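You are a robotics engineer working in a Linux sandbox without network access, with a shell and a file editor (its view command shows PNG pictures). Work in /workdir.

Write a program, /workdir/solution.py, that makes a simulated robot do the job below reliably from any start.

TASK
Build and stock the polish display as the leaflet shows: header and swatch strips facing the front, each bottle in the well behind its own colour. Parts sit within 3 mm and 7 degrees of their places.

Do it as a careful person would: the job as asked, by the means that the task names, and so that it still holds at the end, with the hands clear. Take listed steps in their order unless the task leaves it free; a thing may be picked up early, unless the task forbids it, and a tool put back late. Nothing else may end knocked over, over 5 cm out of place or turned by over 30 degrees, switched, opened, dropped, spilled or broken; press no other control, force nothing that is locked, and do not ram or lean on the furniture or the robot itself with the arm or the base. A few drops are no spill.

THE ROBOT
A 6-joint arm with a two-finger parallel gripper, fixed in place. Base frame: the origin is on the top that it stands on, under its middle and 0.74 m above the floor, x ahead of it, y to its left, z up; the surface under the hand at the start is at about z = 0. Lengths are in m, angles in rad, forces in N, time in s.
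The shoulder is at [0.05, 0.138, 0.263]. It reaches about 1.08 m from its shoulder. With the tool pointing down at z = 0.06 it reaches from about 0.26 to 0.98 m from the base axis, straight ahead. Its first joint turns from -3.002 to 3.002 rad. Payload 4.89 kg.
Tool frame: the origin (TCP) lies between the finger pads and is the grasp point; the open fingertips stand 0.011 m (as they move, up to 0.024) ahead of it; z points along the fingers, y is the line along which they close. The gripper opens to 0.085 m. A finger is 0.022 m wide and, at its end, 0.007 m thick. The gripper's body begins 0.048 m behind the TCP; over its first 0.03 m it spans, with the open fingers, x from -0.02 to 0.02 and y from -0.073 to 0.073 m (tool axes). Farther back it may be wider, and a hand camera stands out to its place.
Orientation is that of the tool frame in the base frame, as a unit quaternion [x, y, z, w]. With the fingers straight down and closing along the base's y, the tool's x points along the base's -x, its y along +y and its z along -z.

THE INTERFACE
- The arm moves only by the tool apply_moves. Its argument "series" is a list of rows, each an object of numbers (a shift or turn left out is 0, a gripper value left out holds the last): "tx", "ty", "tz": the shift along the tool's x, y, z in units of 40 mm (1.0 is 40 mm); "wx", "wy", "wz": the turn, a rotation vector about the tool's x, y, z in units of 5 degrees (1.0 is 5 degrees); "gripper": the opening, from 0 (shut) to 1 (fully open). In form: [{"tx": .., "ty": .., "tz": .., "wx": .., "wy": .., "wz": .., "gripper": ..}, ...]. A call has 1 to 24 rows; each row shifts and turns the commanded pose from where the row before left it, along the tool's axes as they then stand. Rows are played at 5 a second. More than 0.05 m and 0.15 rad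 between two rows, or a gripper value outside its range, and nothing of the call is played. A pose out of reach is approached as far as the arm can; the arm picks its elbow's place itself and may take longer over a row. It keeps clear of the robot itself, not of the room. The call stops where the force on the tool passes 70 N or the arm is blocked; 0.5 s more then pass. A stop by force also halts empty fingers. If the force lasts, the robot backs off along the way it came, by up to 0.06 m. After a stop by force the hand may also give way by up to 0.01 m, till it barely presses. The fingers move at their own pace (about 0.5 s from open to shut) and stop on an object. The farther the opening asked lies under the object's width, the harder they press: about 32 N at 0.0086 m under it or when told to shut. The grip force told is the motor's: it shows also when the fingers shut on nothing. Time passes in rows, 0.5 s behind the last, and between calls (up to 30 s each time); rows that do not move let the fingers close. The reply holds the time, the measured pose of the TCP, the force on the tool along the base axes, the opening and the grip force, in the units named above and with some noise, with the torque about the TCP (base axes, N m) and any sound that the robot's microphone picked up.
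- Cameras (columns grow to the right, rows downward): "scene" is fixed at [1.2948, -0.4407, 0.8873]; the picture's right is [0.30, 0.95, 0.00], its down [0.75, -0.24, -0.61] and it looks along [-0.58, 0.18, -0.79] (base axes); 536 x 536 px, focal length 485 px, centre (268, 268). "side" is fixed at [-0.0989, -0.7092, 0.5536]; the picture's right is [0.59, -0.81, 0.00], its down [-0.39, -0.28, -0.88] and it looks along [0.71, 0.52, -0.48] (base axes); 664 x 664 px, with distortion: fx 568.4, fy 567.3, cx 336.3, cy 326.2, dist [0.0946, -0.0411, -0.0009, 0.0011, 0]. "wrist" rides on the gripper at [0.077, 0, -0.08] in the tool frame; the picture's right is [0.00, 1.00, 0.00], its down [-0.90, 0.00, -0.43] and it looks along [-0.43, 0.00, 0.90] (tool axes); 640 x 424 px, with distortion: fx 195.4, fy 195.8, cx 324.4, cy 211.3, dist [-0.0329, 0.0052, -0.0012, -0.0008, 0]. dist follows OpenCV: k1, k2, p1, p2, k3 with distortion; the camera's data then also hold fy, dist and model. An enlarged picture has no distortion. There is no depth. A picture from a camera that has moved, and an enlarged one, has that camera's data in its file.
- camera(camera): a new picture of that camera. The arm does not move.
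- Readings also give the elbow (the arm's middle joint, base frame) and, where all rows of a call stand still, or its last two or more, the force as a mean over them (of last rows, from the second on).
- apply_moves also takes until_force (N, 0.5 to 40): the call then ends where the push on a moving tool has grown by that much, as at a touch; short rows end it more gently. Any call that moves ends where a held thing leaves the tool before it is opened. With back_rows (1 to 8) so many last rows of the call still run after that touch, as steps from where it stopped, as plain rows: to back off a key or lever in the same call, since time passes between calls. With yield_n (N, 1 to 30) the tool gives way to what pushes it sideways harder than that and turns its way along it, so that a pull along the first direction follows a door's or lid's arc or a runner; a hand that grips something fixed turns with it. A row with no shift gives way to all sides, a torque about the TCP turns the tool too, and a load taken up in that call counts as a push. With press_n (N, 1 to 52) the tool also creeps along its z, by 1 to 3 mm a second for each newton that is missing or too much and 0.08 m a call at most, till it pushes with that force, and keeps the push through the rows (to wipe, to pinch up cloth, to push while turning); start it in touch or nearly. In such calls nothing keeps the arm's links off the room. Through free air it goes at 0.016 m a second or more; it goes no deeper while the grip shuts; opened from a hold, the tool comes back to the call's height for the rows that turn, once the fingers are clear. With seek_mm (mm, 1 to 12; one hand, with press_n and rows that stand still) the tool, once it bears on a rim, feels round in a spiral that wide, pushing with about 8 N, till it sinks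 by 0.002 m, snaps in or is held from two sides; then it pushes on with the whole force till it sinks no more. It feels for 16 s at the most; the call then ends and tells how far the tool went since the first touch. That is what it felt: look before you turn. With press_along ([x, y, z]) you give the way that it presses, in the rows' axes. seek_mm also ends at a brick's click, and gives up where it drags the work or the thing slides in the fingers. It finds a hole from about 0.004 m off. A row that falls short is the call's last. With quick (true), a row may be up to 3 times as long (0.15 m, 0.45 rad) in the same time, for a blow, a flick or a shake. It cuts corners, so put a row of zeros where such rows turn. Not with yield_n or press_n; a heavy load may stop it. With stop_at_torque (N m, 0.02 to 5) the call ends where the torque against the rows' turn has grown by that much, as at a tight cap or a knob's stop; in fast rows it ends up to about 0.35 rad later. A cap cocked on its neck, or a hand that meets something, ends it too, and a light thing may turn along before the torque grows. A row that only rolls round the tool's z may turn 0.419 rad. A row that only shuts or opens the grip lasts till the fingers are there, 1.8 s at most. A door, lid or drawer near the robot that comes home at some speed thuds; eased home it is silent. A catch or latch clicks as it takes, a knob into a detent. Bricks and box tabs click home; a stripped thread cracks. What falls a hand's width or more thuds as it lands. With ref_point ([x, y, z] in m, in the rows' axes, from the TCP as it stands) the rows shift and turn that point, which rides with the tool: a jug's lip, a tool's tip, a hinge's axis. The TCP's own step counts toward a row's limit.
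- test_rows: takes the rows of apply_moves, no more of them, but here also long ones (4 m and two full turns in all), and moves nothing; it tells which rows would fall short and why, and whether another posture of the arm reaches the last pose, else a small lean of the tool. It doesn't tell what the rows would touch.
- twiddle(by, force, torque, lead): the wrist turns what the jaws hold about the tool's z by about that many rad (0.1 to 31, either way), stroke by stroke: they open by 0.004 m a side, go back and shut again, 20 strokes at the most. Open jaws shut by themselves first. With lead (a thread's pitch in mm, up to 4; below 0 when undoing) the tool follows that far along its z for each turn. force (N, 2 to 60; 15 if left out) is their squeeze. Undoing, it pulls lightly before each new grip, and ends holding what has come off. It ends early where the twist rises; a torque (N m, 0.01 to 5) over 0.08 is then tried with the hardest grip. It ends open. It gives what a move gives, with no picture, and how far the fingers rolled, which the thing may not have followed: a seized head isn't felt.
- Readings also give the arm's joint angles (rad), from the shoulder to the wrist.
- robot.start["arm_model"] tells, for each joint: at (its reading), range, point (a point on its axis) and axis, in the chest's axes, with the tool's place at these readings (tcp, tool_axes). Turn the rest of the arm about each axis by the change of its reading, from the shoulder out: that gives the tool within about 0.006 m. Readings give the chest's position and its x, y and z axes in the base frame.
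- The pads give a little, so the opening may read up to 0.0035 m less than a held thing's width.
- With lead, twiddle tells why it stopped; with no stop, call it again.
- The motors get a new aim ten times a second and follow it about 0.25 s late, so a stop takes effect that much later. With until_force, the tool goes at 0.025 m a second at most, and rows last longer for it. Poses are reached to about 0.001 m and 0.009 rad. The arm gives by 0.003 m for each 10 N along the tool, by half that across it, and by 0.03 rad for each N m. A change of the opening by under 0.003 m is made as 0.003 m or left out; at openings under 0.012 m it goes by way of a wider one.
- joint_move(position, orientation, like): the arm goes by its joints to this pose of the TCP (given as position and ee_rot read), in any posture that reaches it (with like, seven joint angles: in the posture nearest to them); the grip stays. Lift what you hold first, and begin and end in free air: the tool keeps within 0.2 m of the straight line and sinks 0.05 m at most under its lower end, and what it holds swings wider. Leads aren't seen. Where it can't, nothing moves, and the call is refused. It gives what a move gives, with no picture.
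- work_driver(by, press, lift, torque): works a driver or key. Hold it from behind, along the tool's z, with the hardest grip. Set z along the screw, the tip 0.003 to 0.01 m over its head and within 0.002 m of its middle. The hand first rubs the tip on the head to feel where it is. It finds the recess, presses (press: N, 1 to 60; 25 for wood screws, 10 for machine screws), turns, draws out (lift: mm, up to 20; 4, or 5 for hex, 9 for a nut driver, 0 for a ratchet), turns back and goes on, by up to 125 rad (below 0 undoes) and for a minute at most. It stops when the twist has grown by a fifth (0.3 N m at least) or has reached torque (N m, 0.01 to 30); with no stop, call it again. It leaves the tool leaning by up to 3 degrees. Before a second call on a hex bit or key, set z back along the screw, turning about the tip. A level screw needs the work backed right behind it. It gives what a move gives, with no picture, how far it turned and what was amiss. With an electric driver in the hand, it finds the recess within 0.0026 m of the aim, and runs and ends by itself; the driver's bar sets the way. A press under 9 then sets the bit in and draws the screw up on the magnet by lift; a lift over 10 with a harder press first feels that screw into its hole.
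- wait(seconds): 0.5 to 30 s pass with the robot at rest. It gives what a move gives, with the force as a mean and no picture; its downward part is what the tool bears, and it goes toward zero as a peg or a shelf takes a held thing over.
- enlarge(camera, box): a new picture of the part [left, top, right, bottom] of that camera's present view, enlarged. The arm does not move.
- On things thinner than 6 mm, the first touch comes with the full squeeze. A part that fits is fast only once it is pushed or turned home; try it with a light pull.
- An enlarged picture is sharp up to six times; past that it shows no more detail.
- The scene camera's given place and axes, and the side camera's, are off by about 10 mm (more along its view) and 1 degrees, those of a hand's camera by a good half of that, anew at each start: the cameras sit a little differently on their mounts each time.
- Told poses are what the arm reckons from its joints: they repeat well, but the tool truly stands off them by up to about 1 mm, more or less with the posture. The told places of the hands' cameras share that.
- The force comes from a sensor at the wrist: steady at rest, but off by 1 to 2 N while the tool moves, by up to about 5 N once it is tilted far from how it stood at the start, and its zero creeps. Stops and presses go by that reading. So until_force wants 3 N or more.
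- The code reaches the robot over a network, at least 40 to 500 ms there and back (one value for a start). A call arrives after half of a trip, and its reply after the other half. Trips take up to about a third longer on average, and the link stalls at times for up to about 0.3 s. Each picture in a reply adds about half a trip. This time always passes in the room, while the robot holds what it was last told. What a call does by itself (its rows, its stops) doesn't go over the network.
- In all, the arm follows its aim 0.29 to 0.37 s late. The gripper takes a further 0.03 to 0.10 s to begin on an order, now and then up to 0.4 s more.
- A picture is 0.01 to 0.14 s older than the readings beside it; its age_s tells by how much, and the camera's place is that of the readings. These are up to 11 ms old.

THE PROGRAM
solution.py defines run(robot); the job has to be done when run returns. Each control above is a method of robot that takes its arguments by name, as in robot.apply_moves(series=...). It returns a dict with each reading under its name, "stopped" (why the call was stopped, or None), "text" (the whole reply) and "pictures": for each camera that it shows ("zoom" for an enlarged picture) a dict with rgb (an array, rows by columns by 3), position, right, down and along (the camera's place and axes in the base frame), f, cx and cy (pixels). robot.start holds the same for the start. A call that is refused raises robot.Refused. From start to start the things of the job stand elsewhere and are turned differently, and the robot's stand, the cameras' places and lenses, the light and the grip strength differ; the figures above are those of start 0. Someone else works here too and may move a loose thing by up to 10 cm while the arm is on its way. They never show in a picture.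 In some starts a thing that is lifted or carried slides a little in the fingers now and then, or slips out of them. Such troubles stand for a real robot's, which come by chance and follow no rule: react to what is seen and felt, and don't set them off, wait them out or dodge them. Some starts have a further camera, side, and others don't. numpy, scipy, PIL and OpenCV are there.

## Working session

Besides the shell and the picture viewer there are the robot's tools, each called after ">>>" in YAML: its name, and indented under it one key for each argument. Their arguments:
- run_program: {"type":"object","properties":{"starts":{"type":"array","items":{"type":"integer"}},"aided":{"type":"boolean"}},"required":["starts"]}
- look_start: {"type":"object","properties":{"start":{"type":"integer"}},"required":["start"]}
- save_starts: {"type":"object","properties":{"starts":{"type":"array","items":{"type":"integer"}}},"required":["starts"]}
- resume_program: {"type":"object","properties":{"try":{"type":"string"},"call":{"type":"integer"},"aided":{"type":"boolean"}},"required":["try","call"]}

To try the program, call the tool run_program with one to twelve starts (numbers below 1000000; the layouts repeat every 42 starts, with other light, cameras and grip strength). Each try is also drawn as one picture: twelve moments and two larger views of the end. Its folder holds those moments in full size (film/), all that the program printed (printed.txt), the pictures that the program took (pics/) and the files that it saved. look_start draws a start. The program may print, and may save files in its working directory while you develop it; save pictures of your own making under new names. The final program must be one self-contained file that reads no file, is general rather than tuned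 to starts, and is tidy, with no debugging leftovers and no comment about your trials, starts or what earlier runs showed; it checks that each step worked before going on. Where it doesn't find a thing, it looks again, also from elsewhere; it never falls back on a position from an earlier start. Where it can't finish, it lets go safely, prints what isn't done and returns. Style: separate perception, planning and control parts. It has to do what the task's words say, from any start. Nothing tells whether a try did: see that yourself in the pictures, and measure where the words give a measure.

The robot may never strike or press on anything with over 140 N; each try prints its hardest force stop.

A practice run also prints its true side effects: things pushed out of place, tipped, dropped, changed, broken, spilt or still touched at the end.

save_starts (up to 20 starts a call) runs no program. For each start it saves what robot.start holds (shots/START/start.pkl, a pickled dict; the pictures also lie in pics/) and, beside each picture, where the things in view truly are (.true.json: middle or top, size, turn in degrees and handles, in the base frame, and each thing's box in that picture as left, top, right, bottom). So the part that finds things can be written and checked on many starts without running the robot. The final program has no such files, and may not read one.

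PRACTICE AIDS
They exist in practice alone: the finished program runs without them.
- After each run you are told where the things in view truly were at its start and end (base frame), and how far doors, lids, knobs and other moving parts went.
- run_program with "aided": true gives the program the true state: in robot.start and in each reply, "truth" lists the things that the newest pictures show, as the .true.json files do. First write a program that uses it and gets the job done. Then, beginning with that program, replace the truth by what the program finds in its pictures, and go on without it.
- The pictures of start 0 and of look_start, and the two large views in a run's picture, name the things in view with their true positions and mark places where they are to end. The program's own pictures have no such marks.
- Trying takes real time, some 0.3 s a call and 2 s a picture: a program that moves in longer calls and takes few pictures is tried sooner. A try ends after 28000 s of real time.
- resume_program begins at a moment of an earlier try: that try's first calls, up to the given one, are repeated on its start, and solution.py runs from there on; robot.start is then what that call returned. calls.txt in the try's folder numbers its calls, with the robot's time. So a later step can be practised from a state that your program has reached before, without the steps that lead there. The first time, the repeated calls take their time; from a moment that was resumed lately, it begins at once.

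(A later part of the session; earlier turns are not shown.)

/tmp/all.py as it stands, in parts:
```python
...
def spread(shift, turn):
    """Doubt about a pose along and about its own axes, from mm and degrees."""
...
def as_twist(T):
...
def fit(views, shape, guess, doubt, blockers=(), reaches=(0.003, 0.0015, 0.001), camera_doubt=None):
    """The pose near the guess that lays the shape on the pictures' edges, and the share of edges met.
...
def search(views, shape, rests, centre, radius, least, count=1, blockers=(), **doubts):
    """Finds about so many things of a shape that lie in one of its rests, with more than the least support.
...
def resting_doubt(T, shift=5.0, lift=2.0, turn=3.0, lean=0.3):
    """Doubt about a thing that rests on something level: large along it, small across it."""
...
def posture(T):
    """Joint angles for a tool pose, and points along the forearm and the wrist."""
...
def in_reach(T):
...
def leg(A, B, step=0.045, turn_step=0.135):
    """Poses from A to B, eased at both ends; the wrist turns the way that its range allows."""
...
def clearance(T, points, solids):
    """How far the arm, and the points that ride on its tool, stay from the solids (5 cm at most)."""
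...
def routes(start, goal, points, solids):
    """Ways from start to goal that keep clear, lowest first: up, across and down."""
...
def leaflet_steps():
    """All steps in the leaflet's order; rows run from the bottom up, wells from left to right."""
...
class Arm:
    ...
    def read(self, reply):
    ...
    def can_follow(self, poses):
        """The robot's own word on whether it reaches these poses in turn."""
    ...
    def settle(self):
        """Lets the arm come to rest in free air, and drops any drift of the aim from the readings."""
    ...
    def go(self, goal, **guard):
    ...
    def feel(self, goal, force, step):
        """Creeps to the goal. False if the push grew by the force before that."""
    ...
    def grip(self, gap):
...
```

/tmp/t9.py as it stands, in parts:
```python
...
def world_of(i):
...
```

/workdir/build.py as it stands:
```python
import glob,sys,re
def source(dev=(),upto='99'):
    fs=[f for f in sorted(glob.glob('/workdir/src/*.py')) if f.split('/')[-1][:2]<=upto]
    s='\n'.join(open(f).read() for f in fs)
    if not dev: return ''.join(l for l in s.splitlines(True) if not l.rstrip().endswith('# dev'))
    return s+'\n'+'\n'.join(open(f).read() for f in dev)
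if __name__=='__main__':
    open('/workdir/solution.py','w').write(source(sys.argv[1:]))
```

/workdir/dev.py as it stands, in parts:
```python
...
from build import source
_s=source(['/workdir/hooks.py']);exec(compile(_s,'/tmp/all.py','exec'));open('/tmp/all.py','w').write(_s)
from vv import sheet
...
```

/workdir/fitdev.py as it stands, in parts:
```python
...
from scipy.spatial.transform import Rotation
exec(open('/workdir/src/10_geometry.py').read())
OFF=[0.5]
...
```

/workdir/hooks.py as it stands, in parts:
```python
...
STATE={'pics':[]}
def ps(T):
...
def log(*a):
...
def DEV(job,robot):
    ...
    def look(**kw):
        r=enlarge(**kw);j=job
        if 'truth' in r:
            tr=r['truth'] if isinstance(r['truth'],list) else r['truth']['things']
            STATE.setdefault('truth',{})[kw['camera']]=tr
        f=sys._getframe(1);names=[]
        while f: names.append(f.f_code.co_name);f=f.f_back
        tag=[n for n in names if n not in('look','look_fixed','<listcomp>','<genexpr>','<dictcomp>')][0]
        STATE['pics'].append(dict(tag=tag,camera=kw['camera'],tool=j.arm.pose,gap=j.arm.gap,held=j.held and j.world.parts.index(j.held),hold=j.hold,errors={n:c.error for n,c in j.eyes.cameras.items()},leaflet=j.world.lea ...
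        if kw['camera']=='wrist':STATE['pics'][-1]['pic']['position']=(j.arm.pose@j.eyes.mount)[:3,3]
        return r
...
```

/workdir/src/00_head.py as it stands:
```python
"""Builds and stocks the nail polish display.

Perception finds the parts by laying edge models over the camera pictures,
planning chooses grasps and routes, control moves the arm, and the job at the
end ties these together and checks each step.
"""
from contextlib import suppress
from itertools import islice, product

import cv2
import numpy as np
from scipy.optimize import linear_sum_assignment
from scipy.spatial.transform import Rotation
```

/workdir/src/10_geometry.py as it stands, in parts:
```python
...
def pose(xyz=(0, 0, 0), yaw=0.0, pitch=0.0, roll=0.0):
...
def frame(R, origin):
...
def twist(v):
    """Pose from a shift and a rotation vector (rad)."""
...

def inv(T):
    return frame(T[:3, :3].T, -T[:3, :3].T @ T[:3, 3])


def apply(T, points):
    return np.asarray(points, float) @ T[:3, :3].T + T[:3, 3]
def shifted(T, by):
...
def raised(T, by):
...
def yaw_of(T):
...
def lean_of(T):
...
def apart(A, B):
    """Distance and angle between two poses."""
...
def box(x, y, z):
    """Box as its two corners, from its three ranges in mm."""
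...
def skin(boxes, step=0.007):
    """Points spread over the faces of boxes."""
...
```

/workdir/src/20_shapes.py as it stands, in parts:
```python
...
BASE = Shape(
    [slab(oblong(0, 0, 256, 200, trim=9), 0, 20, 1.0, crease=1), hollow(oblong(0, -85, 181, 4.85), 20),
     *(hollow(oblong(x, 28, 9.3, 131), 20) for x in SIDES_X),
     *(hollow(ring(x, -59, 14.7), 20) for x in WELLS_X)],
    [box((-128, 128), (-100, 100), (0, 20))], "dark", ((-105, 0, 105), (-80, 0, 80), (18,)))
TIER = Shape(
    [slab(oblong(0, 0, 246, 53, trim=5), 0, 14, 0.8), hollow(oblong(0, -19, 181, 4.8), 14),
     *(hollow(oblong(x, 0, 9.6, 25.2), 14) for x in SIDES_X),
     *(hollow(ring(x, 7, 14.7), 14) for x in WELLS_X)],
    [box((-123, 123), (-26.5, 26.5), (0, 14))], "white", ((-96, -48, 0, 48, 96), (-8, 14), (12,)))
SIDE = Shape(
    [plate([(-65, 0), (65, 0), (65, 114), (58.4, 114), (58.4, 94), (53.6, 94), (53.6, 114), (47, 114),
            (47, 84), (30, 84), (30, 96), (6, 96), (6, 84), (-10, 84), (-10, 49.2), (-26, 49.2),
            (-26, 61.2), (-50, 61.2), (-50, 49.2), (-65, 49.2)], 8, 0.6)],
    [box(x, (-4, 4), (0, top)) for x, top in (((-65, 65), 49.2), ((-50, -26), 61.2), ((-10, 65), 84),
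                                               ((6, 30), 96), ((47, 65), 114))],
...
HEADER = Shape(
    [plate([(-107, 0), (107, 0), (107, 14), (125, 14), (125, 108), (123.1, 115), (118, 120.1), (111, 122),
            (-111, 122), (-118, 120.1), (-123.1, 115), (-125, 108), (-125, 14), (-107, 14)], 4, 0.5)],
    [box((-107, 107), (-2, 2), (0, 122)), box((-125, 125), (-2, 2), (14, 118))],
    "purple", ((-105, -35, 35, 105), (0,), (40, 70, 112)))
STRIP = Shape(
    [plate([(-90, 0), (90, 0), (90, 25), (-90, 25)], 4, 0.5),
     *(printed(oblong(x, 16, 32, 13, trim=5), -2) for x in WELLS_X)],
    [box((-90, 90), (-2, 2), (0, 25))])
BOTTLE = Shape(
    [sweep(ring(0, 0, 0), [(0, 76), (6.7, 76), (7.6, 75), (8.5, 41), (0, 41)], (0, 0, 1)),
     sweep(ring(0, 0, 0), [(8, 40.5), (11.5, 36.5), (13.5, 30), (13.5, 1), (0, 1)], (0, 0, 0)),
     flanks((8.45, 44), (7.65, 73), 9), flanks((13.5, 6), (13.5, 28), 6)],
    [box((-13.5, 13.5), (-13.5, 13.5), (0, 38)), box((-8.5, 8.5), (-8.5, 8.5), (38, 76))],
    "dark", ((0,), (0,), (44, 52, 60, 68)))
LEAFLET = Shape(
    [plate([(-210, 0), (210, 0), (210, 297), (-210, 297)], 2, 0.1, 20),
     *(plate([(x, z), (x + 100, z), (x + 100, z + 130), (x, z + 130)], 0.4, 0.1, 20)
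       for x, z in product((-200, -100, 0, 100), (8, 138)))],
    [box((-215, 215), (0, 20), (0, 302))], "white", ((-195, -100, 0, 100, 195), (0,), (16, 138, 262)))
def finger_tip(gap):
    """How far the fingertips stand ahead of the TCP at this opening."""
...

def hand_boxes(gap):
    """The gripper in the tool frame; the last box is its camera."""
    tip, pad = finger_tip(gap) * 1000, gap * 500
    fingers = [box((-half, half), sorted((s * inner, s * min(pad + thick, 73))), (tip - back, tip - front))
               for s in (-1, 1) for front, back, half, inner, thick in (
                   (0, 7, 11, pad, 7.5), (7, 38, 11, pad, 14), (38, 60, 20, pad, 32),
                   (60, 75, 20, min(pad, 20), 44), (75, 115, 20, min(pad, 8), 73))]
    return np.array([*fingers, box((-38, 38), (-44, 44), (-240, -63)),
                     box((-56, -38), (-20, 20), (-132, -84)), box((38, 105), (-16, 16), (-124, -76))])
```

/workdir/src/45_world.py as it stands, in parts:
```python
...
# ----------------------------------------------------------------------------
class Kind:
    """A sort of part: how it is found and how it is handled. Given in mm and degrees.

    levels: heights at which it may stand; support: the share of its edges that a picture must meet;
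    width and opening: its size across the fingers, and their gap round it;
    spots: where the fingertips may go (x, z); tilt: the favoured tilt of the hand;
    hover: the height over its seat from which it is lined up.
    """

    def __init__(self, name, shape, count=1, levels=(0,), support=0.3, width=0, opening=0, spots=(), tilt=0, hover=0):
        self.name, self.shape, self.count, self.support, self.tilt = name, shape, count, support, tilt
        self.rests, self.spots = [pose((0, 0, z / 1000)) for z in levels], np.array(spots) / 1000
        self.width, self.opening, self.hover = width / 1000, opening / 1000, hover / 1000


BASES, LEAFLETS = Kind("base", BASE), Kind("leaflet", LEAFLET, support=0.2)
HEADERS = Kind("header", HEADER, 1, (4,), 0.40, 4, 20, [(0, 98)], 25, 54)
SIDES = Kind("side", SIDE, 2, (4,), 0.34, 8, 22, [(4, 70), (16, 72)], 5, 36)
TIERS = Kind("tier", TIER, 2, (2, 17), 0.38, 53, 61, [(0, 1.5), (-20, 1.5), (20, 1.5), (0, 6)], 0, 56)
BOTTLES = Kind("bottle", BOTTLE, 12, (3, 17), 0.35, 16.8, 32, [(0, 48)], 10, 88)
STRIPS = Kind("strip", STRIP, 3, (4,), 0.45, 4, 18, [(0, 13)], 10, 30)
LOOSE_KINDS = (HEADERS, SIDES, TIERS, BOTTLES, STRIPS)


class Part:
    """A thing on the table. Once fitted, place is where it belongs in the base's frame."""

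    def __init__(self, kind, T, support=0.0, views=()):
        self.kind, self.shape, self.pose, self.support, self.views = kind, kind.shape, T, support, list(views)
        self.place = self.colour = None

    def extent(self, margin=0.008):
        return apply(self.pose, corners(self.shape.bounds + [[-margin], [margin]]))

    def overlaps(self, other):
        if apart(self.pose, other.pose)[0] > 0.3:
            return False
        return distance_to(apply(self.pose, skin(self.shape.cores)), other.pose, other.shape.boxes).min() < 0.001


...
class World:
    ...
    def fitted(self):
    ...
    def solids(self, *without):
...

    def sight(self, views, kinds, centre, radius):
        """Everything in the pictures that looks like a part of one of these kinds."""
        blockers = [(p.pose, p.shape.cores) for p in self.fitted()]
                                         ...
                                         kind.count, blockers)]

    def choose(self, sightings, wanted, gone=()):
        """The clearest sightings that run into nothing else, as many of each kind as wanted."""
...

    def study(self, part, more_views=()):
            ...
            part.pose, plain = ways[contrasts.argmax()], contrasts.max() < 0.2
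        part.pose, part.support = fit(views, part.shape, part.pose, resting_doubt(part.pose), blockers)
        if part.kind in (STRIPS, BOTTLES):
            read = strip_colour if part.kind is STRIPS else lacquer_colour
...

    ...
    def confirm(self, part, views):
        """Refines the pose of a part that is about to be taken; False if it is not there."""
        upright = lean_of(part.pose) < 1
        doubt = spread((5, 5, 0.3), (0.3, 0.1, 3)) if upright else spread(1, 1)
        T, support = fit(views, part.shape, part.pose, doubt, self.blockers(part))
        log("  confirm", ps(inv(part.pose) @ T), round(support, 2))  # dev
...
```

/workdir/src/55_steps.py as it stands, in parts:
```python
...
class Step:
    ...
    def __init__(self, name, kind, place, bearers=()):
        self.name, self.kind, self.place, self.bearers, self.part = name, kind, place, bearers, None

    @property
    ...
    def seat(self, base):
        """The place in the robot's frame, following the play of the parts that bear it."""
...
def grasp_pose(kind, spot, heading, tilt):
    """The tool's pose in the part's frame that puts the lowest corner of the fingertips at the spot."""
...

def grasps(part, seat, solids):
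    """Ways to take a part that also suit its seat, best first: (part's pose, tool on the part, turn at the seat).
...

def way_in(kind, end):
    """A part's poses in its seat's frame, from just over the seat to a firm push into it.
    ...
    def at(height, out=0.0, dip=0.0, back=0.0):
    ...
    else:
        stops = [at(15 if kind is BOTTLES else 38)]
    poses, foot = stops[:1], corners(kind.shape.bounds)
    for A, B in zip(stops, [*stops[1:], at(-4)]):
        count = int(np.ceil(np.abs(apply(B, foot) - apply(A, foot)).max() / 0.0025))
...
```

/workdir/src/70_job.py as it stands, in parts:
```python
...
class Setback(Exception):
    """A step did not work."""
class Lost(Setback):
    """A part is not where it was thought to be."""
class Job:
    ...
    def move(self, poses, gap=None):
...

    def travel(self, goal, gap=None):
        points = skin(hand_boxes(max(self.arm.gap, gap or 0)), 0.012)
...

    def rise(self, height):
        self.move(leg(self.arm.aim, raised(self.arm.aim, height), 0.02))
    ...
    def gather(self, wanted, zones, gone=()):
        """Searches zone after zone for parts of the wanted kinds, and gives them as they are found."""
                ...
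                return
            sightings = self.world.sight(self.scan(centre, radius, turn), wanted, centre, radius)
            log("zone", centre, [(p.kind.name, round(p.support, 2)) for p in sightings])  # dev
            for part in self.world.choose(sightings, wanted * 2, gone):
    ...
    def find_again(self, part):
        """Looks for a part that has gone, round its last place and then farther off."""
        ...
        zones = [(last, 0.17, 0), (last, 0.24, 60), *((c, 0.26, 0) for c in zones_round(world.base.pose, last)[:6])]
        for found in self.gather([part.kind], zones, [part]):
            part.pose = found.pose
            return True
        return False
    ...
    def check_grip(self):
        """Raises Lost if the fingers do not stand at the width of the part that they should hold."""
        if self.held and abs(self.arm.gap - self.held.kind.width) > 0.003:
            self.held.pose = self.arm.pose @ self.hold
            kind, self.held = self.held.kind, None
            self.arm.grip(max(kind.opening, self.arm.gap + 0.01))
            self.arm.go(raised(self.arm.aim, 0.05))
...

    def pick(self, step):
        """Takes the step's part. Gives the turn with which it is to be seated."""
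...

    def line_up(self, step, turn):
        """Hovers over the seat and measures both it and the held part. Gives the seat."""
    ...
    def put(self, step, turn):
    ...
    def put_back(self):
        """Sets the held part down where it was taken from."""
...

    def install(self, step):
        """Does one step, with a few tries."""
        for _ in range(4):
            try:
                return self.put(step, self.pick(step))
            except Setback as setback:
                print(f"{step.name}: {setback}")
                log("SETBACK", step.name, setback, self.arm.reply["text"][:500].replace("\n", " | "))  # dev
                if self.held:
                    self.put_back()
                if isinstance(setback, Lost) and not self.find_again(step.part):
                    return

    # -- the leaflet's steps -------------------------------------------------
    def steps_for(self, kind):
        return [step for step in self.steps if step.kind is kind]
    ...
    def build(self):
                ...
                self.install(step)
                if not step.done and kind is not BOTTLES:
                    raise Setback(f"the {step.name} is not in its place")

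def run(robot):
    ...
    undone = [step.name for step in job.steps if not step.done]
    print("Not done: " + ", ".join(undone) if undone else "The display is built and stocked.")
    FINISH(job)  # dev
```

View /tmp/m.png

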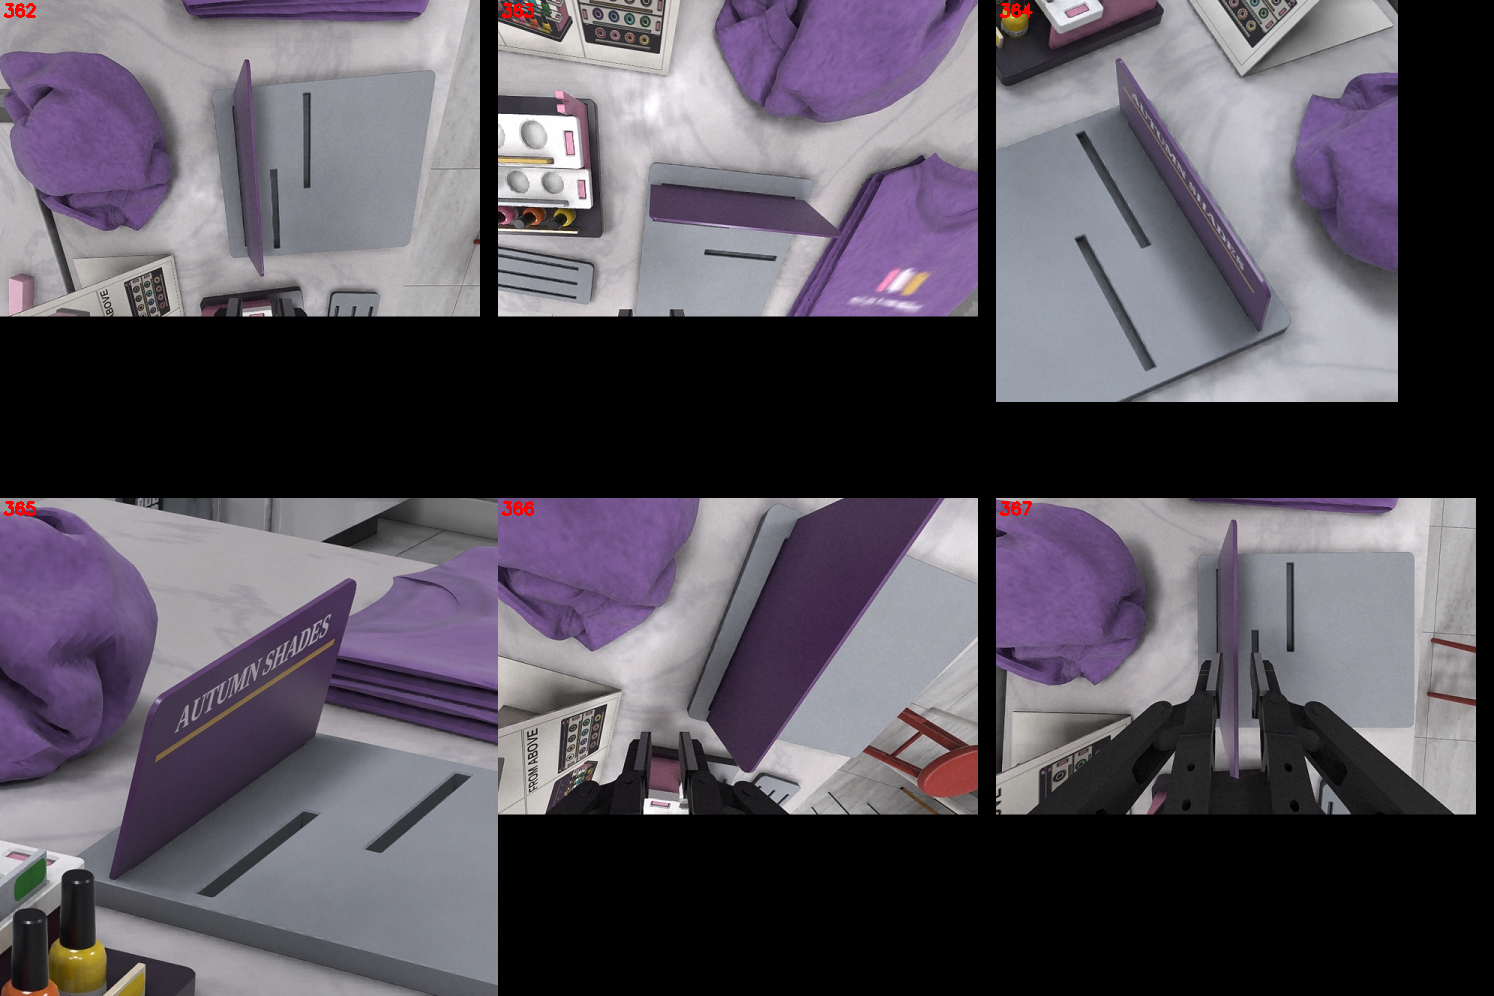

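```bash
cd /workdir && python - <<'E'
def sub(p,a,b,n=1):
    s=open(p).read();assert s.count(a)>=1,(p,a);open(p,'w').write(s.replace(a,b))
def between(p,a,b,new):
    s=open(p).read();i=s.index(a);j=s.index(b,i) if b else len(s);open(p,'w').write(s[:i]+new+s[j:])
sub('src/10_geometry.py','''def inv(T):
    return frame(T[:3, :3].T, -T[:3, :3].T @ T[:3, 3])


''','')
sub('src/00_head.py','from scipy.optimize','from numpy.linalg import inv\nfrom scipy.optimize')
between('src/20_shapes.py','def hand_boxes',None,'''def hand_boxes(gap):
    """The gripper in the tool frame; the last box is its camera."""
    tip, pad = finger_tip(gap) * 1000, gap * 500
    flare = np.interp((0.36, 0.62, 0.88, 1), (0, 1), (pad + 31, 62 + pad / 4))
    bands = ((0, 7, 11, pad, pad + 7.5), (7, 15, 11, pad, pad + 11), (15, 38, 11, pad, pad + 14),
             (38, 52, 20, pad, pad + 31), (52, 62, 20, pad, flare[0]), (62, 72, 20, min(pad, 20), flare[1]),
             (72, 82, 20, min(pad, 8), flare[2]), (82, 112, 20, min(pad, 8), flare[3]))
    fingers = [box((-half, half), sorted((s * inner, s * outer)), (tip - back, tip - front))
               for s in (-1, 1) for front, back, half, inner, outer in bands]
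    return np.array([*fingers, box((-38, 38), (-44, 44), (-240, -63)),
                     box((-56, -38), (-20, 20), (-132, -84)), box((38, 105), (-16, 16), (-124, -76))])
''')
between('src/45_world.py','class Kind','class Part','''class Kind:
    """A sort of part: how it is found and how it is handled. Given in mm and degrees.

    levels: heights at which it may stand; lean: how far it can lean in its holder;
    support: the share of its edges that a picture must meet;
    width and opening: its size across the fingers, and their gap round it;
    spots: where the fingertips may go (x, z); tilt: the favoured tilt of the hand;
    hover: the height over its seat from which it is lined up.
    """

    def __init__(self, name, shape, count=1, levels=(0,), lean=0, support=0.3,
                 width=0, opening=0, spots=(), tilt=0, hover=0):
        self.name, self.shape, self.count, self.support = name, shape, count, support
        self.lean, self.tilt, self.spots = lean, tilt, np.array(spots) / 1000
        self.width, self.opening, self.hover = width / 1000, opening / 1000, hover / 1000
        self.rests = [pose((0, 0, z / 1000)) for z in levels]

    def upset_rests(self):
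        """How it may stand after a fall."""
        return [rest @ pose(roll=roll) for rest in self.rests for roll in {-self.lean, 0, self.lean}]


BASES, LEAFLETS = Kind("base", BASE), Kind("leaflet", LEAFLET, support=0.2)
HEADERS = Kind("header", HEADER, 1, (4,), 12, 0.40, 4, 20, [(0, 98)], 25, 54)
SIDES = Kind("side", SIDE, 2, (4,), 6, 0.34, 8, 22, [(4, 70), (16, 72)], 5, 36)
TIERS = Kind("tier", TIER, 2, (2, 17), 0, 0.38, 53, 61, [(0, 1.5), (-20, 1.5), (20, 1.5)], 0, 56)
BOTTLES = Kind("bottle", BOTTLE, 12, (3, 17), 0, 0.35, 16.8, 32, [(0, 48)], 10, 88)
STRIPS = Kind("strip", STRIP, 3, (4,), 8, 0.45, 4, 16, [(0, 13)], 10, 30)
LOOSE_KINDS = (HEADERS, SIDES, TIERS, BOTTLES, STRIPS)


''')
between('src/45_world.py','    def sight(self','    def choose(','''    def sight(self, views, kinds, centre, radius, upset=False):
        """Everything in the pictures that looks like a part of one of these kinds."""
        blockers = [(p.pose, p.shape.cores) for p in self.fitted()]
        return [Part(kind, T, support, views) for kind in LOOSE_KINDS if views and kind in kinds
                for T, support in search(views, kind.shape, kind.upset_rests() if upset else kind.rests, centre, radius,
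                                         kind.support, kind.count, blockers, lean=kind.sway)]

''')
sub('src/45_world.py','''        self.rests = [pose((0, 0, z / 1000)) for z in levels]
''','''        self.rests, self.sway = [pose((0, 0, z / 1000)) for z in levels], (0.3 + lean / 5, 0.3, 0.3)
''')
sub('src/45_world.py','''fit(views, part.shape, part.pose, resting_doubt(part.pose), blockers)''','''fit(views, part.shape, part.pose,
                                      resting_doubt(part.pose, lean=part.kind.sway), blockers)''')
sub('src/45_world.py','''        upright = lean_of(part.pose) < 1
        doubt = spread((5, 5, 0.3), (0.3, 0.1, 3)) if upright else spread(1, 1)
''','''        doubt = resting_doubt(part.pose, lift=0.3, lean=np.multiply(part.kind.sway, 0.4))
''')
between('src/55_steps.py','def grasps(','def way_in','''class Grasp:
    """A way to take a part.

    tool: the tool's pose on the gripped part; give: how the part's frame moves as the fingers
    close on it; turn: how the part is turned in its seat.
    """

    def __init__(self, tool, give, turn):
        self.tool, self.give, self.turn = tool, give, turn

    def on(self, part, lift=0.0):
        return part.pose @ self.give @ pose((0, 0, lift)) @ self.tool


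def grasps(part, seat, solids):
    """Ways to take a part that also suit its seat, best first.

    A bottle is round, so it may be taken from any side and set down either way across its row.
    A strip has play in its holder, so it may be taken leaning away from what is near.
    """
    kind, options = part.kind, []
    gives, seat_turns, headings = [np.eye(4)], (0,), (0, 180)
    if kind is BOTTLES:
        gives, seat_turns, headings = [pose(yaw=spin) for spin in range(0, 360, 15)], (-90, 90), (0,)
    elif kind is STRIPS and lean_of(part.pose) < 2:
        gives = [pose(roll=roll) for roll in (0, -4, 4)]
    for (k, spot), heading, tilt, give in product(enumerate(kind.spots), headings, range(-35, 46, 5), gives):
        G = grasp_pose(kind, spot, heading, tilt)
        T = part.pose @ give @ G
        if in_reach(T) and in_reach(raised(T, 0.08)):
            q = posture(T)[0]
            strain = 40 * max(0, q[2] - 2.35) + 100 * max(0, 0.5 - q[2]) + 2 * abs(q[5]) * (kind is BOTTLES)
            options.append((abs(tilt - kind.tilt) + max(0, -tilt) + 12 * k + 5 * lean_of(give) + strain, G, give))
    options.sort(key=lambda option: option[0])
    hand, tried = skin(hand_boxes(kind.opening)), set()
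    for margin in (0.006, 0.002, -0.003):
        for k, (_, G, give) in enumerate(options):
            if k in tried or clearance(part.pose @ give @ G, hand, solids) < margin:
                continue
            rooms = {turn: clearance(seat @ pose(yaw=turn) @ G, hand, solids) for turn in seat_turns
                     if all(in_reach(raised(seat @ pose(yaw=turn) @ G, z)) for z in (0, kind.hover))}
            if rooms and max(rooms.values()) > margin:
                tried.add(k)
                yield Grasp(G, give, pose(yaw=max(rooms, key=rooms.get)))


''')
sub('src/55_steps.py','''    else:
        stops = [at(15 if kind is BOTTLES else 38)]
''','''    elif kind is HEADERS:
        stops = [at(38), at(18.5), at(18, back=2.2), at(17, back=-2.2), at(16)]
    else:
        stops = [at(15)]
''')
between('src/70_job.py','    def pick(self','    def line_up','''    def reach_down(self, goal, kind):
        """Lowers the open fingers round a part; False if they do not get there."""
        arm = self.arm
        for may_spread in (kind is TIERS, False):
            if arm.feel(goal, 6, 0.005) or apart(arm.pose, goal)[0] < 0.003:
                return True
            log("  touch", ps(inv(goal) @ arm.pose))  # dev
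            if not may_spread:
                return False
            # A tier may lie hard by the other one: the fingertips nudge that aside.
            arm.go(raised(arm.aim, 0.002))
            arm.grip(kind.opening + 0.014)
            arm.grip(kind.opening)

    def pick(self, step):
        """Takes the step's part. Gives the turn with which it is to be seated."""
        arm, part, kind = self.arm, step.part, step.kind
        for grasp in islice(grasps(part, step.seat(self.world.base.pose), self.world.solids(part)), 60):
            if arm.can_follow([*leg(arm.aim, raised(grasp.on(part), 0.2)), grasp.on(part)]):
                break
        else:
            raise Setback("there is no way to take it")
        above = part.shape.bounds[1, 2] - apply(grasp.tool, Z * finger_tip(kind.width))[2] + 0.025
        log("pick", step.name, ps(part.pose), "grasp", ps(grasp.give @ grasp.tool), yaw_of(grasp.turn))  # dev
        self.travel(grasp.on(part, above), kind.opening)
        if not self.world.confirm(part, self.eyes.look(part.extent())):
            raise Lost("it was moved")
        goal = grasp.on(part)
        self.move(leg(arm.aim, grasp.on(part, above - 0.02)))
        if not self.reach_down(goal, kind):
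            self.rise(above)
            raise Lost("the fingers met something beside it")
        arm.settle()
        self.hold = inv(grasp.tool @ twist(as_twist(inv(goal) @ arm.pose) * [1, 0, 1, 0, 1, 0]))
        arm.grip(0)
        self.held, self.origin = part, part.pose @ grasp.give
        self.check_grip()
        self.move(leg(arm.aim, shifted(arm.aim, 0.03 * self.origin[:3, 2]), 0.02))
        arm.settle()
        self.check_grip()
        return grasp.turn

''')
sub('src/70_job.py','''wanted, centre, radius)
            log("zone"''','''wanted, centre, radius, upset=True)
            log("zone"''')
sub('src/70_job.py','''            self.held.pose = self.arm.pose @ self.hold
            kind,''','''            self.held.pose = self.arm.pose @ self.hold
            log("  LOST at", ps(self.held.pose), "from", ps(self.origin), self.arm.gap, self.arm.reply["stopped"])  # dev
            kind,''')
sub('src/70_job.py','''self.arm.reply["text"][:500].replace("\\n", " | "))  # dev''','''ps(self.arm.pose), self.arm.gap)  # dev''')
sub('src/70_job.py','''        for found in self.gather([part.kind], zones, [part]):
''','''        for found in self.gather([part.kind], zones, [part]):
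            log("  found again", ps(found.pose), round(found.support, 2), found.colour, part.colour)  # dev
''')
# hooks: report things that moved or tilt according to truth
sub('hooks.py','''            STATE.setdefault('truth',{})[kw['camera']]=tr
''','''            STATE.setdefault('truth',{})[kw['camera']]=tr
            for t in tr:
                if t['tilt']>3 and STATE.setdefault('tilted',{}).get(t['name'])!=t['tilt']:
                    STATE['tilted'][t['name']]=t['tilt'];log('    TRUTH tilt',t['name'],t['centre'],t['yaw'],t['tilt'])
''')
E
sed -i 's/s0,G,turn=g;/s0,G,turn=p.pose@g.give,g.tool,g.turn;/' /tmp/t9.py; cp /tmp/t9.py plancheck.py
python build.py hooks.py; (python plancheck.py 33 9 29 45 > /tmp/o1 &) ; python plancheck.py 13 30 0 21; sleep 20; cat /tmp/o1
```

```text
13 0[2] 20 10[0] 25 10[5] 10[5] 10[5] 10 10 10 10 10 10 10 10 10 10 10 10 25 9s
30 0[2] 10 5[4] 10 10[5] 10[5] 10[5] 25 10 10 10 10 10 15 10 10 15 10 10 25 9s
0 0[2] 20 10 20 10[5] 10[5] 10[5] 30 10 10 10 10 10 20 10 10 15 10 10 25 9s
21 0[2] 20 15 15 10[5] 10[5] 10[5] 15 10 10 10 10 10 10 10 10 10 10 10 25 7s
33 5[1] 35 25 40NOROUTE 10[5] 10[5] 10[5] 10 10 10 10 10 10 10 10 10 10 10 10 25NOROUTE 8s
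9 0[2] 20 10 20 10[5] 10[5] 10[5] 10 10 10 10 10 10 10 10 10 10 10 10 25 8s
29 0[2] 25 20 30 10[5] 10[5] 10[5] 10 10 10 10 10 10 10 10 10 10 10 10 25 7s
45 0[2] 25 30 45NOROUTE 10[5] 10[5] 10[5] 10 10 10 10 10 10 10 10 10 10 10 10 25 8s
```

```bash
cd /workdir && cat > /tmp/a4.py <<'E'
__name__='x'
exec(open('/workdir/plancheck.py').read())
for i,which in ((45,3),(33,3),(33,19)):
    w,order=world_of(i);steps=leaflet_steps()
    for n,(st,p) in enumerate(zip(steps,order)):
        st.part=p;seat=st.seat(w.base.pose)
        if n==which:
            for g in islice(grasps(p,seat,w.solids(p)),6):
                G=g.tool;pts=np.vstack([skin(hand_boxes(p.kind.width),0.012),apply(inv(G),skin(p.shape.boxes,0.012))])
                A,B=g.on(p,0.03),raised(seat@g.turn@G,p.kind.hover);t=time.time()
                ok=next(routes(A,B,pts,w.solids(p)),None)
                print(i,n,ps(G),'qA',np.degrees(posture(A)[0]).round(),'qB',np.degrees(posture(B)[0]).round(),ok and (len(ok),max(T[2,3] for T in ok).round(2)),'%.1f'%(time.time()-t))
            break
        p.pose=seat;p.place=st.place
E
python /tmp/a4.py
```

```text
45 3 (-14.6 0.0 23.9 | 0.00 -45.00 180.00) qA [-43.  81.  31. 147.  60. 145.] qB [-30.  63.  35.  56. 110. -21.] None 0.7
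45 3 (-31.9 0.0 24.8 | 0.00 -35.00 180.00) qA [-42.  78.  30. 135.  67. 142.] qB [-31.  57.  44.  69. 106. -24.] (36, 0.17) 0.2
45 3 (-13.3 0.0 24.4 | 0.00 -40.00 180.00) qA [-42.  82.  26. 139.  64. 144.] qB [-31.  58.  43.  65. 108. -23.] (36, 0.17) 0.2
45 3 (-33.3 0.0 24.4 | 0.00 -40.00 180.00) qA [-43.  77.  35. 143.  63. 143.] qB [-30.  62.  35.  61. 108. -22.] None 0.6
45 3 (-30.4 0.0 24.9 | 0.00 -30.00 180.00) qA [-41.  81.  22. 126.  70. 141.] qB [-32.  53.  51.  77. 104. -26.] (36, 0.17) 0.2
45 3 (-11.9 0.0 24.8 | 0.00 -35.00 180.00) qA [-41.  84.  19. 130.  67. 143.] qB [-32.  53.  51.  73. 106. -25.] (36, 0.17) 0.2
33 3 (-13.3 0.0 24.4 | 0.00 -40.00 180.00) qA [-41.  79.  32. 145.  66. 148.] qB [-31.  63.  33.  60. 109. -24.] None 0.6
33 3 (-11.9 0.0 24.8 | 0.00 -35.00 180.00) qA [-40.  80.  27. 136.  69. 147.] qB [-31.  58.  42.  69. 107. -26.] (36, 0.17) 0.2
33 3 (-30.4 0.0 24.9 | 0.00 -30.00 180.00) qA [-40.  78.  29. 131.  72. 146.] qB [-31.  57.  43.  74. 105. -28.] (36, 0.17) 0.2
33 3 (-14.6 0.0 23.9 | 0.00 -45.00 180.00) qA [-42.  79.  36. 153.  63. 150.] qB [-30.  70.  21.  50. 111. -22.] None 0.3
33 3 (-31.9 0.0 24.8 | 0.00 -35.00 180.00) qA [-41.  76.  36. 140.  69. 146.] qB [-31.  62.  34.  65. 107. -26.] None 0.6
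33 3 (-33.3 0.0 24.4 | 0.00 -40.00 180.00) qA [-42.  75.  40. 148.  66. 147.] qB [-30.  69.  22.  54. 109. -24.] None 0.3
33 19 (-10.5 0.0 125.1 | 0.00 -25.00 180.00) qA [-24.  60.  51. 134.  81. 160.] qB [-35.  51.  41.  71. 104. -32.] None 0.6
33 19 (-8.5 0.0 125.0 | 0.00 -20.00 180.00) qA [-23.  62.  44. 125.  83. 160.] qB [-36.  46.  49.  79. 102. -34.] (42, 0.33) 0.5
33 19 (-12.4 0.0 124.9 | 0.00 -30.00 180.00) qA [-25.  58.  57. 143.  79. 160.] qB [-34.  55.  33.  62. 106. -30.] None 0.5
33 19 (-6.4 0.0 124.8 | 0.00 -15.00 180.00) qA [-23.  65.  35. 115.  85. 160.] qB [-37.  43.  56.  86.  99. -36.] (37, 0.33) 0.4
33 19 (-14.2 0.0 124.6 | 0.00 -35.00 180.00) qA [-25.  57.  61. 152.  77. 161.] qB [-33.  62.  21.  52. 108. -28.] None 0.2
33 19 (-4.3 0.0 124.3 | 0.00 -10.00 180.00) qA [-22.  71.  23. 103.  87. 160.] qB [-38.  39.  62.  93.  96. -37.] (37, 0.33) 0.2
```

```bash
cd /workdir && python - <<'E'
exec(open('/dev/stdin').read()) if 0 else None
open('edit.py','w').write('''def sub(p,a,b):
    p='/workdir/'+p;s=open(p).read();assert s.count(a)>=1,(p,a);open(p,'w').write(s.replace(a,b))
def between(p,a,b,new):
    p='/workdir/'+p;s=open(p).read();i=s.index(a);j=s.index(b,i) if b else len(s);open(p,'w').write(s[:i]+new+s[j:])
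''')
from edit import *
between('src/70_job.py','    def travel(self','    def rise(','''    def ways(self, start, goal, gap, part=None, hold=None):
        """Clear routes for the hand, and for the part if it holds one."""
        points = skin(hand_boxes(gap), 0.012)
        if part:
            points = np.vstack([points, apply(hold, skin(part.shape.boxes, 0.012))])
        return routes(start, goal, points, self.world.solids(part))

    def travel(self, goal, gap=None):
        for path in islice(self.ways(self.arm.aim, goal, max(self.arm.gap, gap or 0), self.held, self.hold), 12):
            if self.arm.can_follow(path):
                self.move(path, gap)
                return self.arm.settle()
        raise Setback("there is no clear way")

''')
between('src/70_job.py','    def pick(self','        above = part','''    def plan_grasp(self, step):
        """The best grasp that the robot reaches and can carry to the seat, and that has not failed yet."""
        part, seat = step.part, step.seat(self.world.base.pose)
        for grasp in islice(grasps(part, seat, self.world.solids(part)), step.failures, 60):
            over_seat = raised(seat @ grasp.turn @ grasp.tool, part.kind.hover + 0.005)
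            carries = self.ways(grasp.on(part, 0.035), over_seat, part.kind.width, part, inv(grasp.tool))
            carry = next(carries, None)
            if carry and self.arm.can_follow([*leg(self.arm.aim, grasp.on(part, 0.1), 0.2, 0.5), grasp.on(part)]):
                return grasp
        raise Setback("there is no way to take it")

    def pick(self, step):
        """Takes the step's part. Gives the turn with which it is to be seated."""
        arm, part, kind, grasp = self.arm, step.part, step.kind, self.plan_grasp(step)
''')
sub('src/55_steps.py','''        self.name, self.kind, self.place, self.bearers, self.part = name, kind, place, bearers, None
''','''        self.name, self.kind, self.place, self.bearers = name, kind, place, bearers
        self.part, self.failures = None, 0
''')
between('src/70_job.py','    def install(self','    # -- the leaflet','''    def install(self, step):
        """Does one step, with a few tries."""
        for _ in range(6):
            try:
                return self.put(step, self.pick(step))
            except Setback as setback:
                print(f"{step.name}: {setback}")
                log("SETBACK", step.name, setback, ps(self.arm.pose), self.arm.gap)  # dev
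                step.failures += not isinstance(setback, Lost)
                if self.held:
                    self.put_back()
                if step.failures > 2 or (isinstance(setback, Lost) and not self.find_again(step.part)):
                    return

''')
sub('src/70_job.py','''                if not step.done and kind is not BOTTLES:
''','''                if not step.done and "STRICT": raise Setback("strict")  # dev
                if not step.done and kind is not BOTTLES:
''')
sub('src/70_job.py','''    print("Not done: " + ", ".join(undone) if undone else "The display is built and stocked.")''','''    undone = undone[:1]  # dev
    print("Not done: " + ", ".join(undone) if undone else "The display is built and stocked.")''')
E
python build.py hooks.py && python -c "import ast;ast.parse(open('solution.py').read())"
```

```text
(no output)
```

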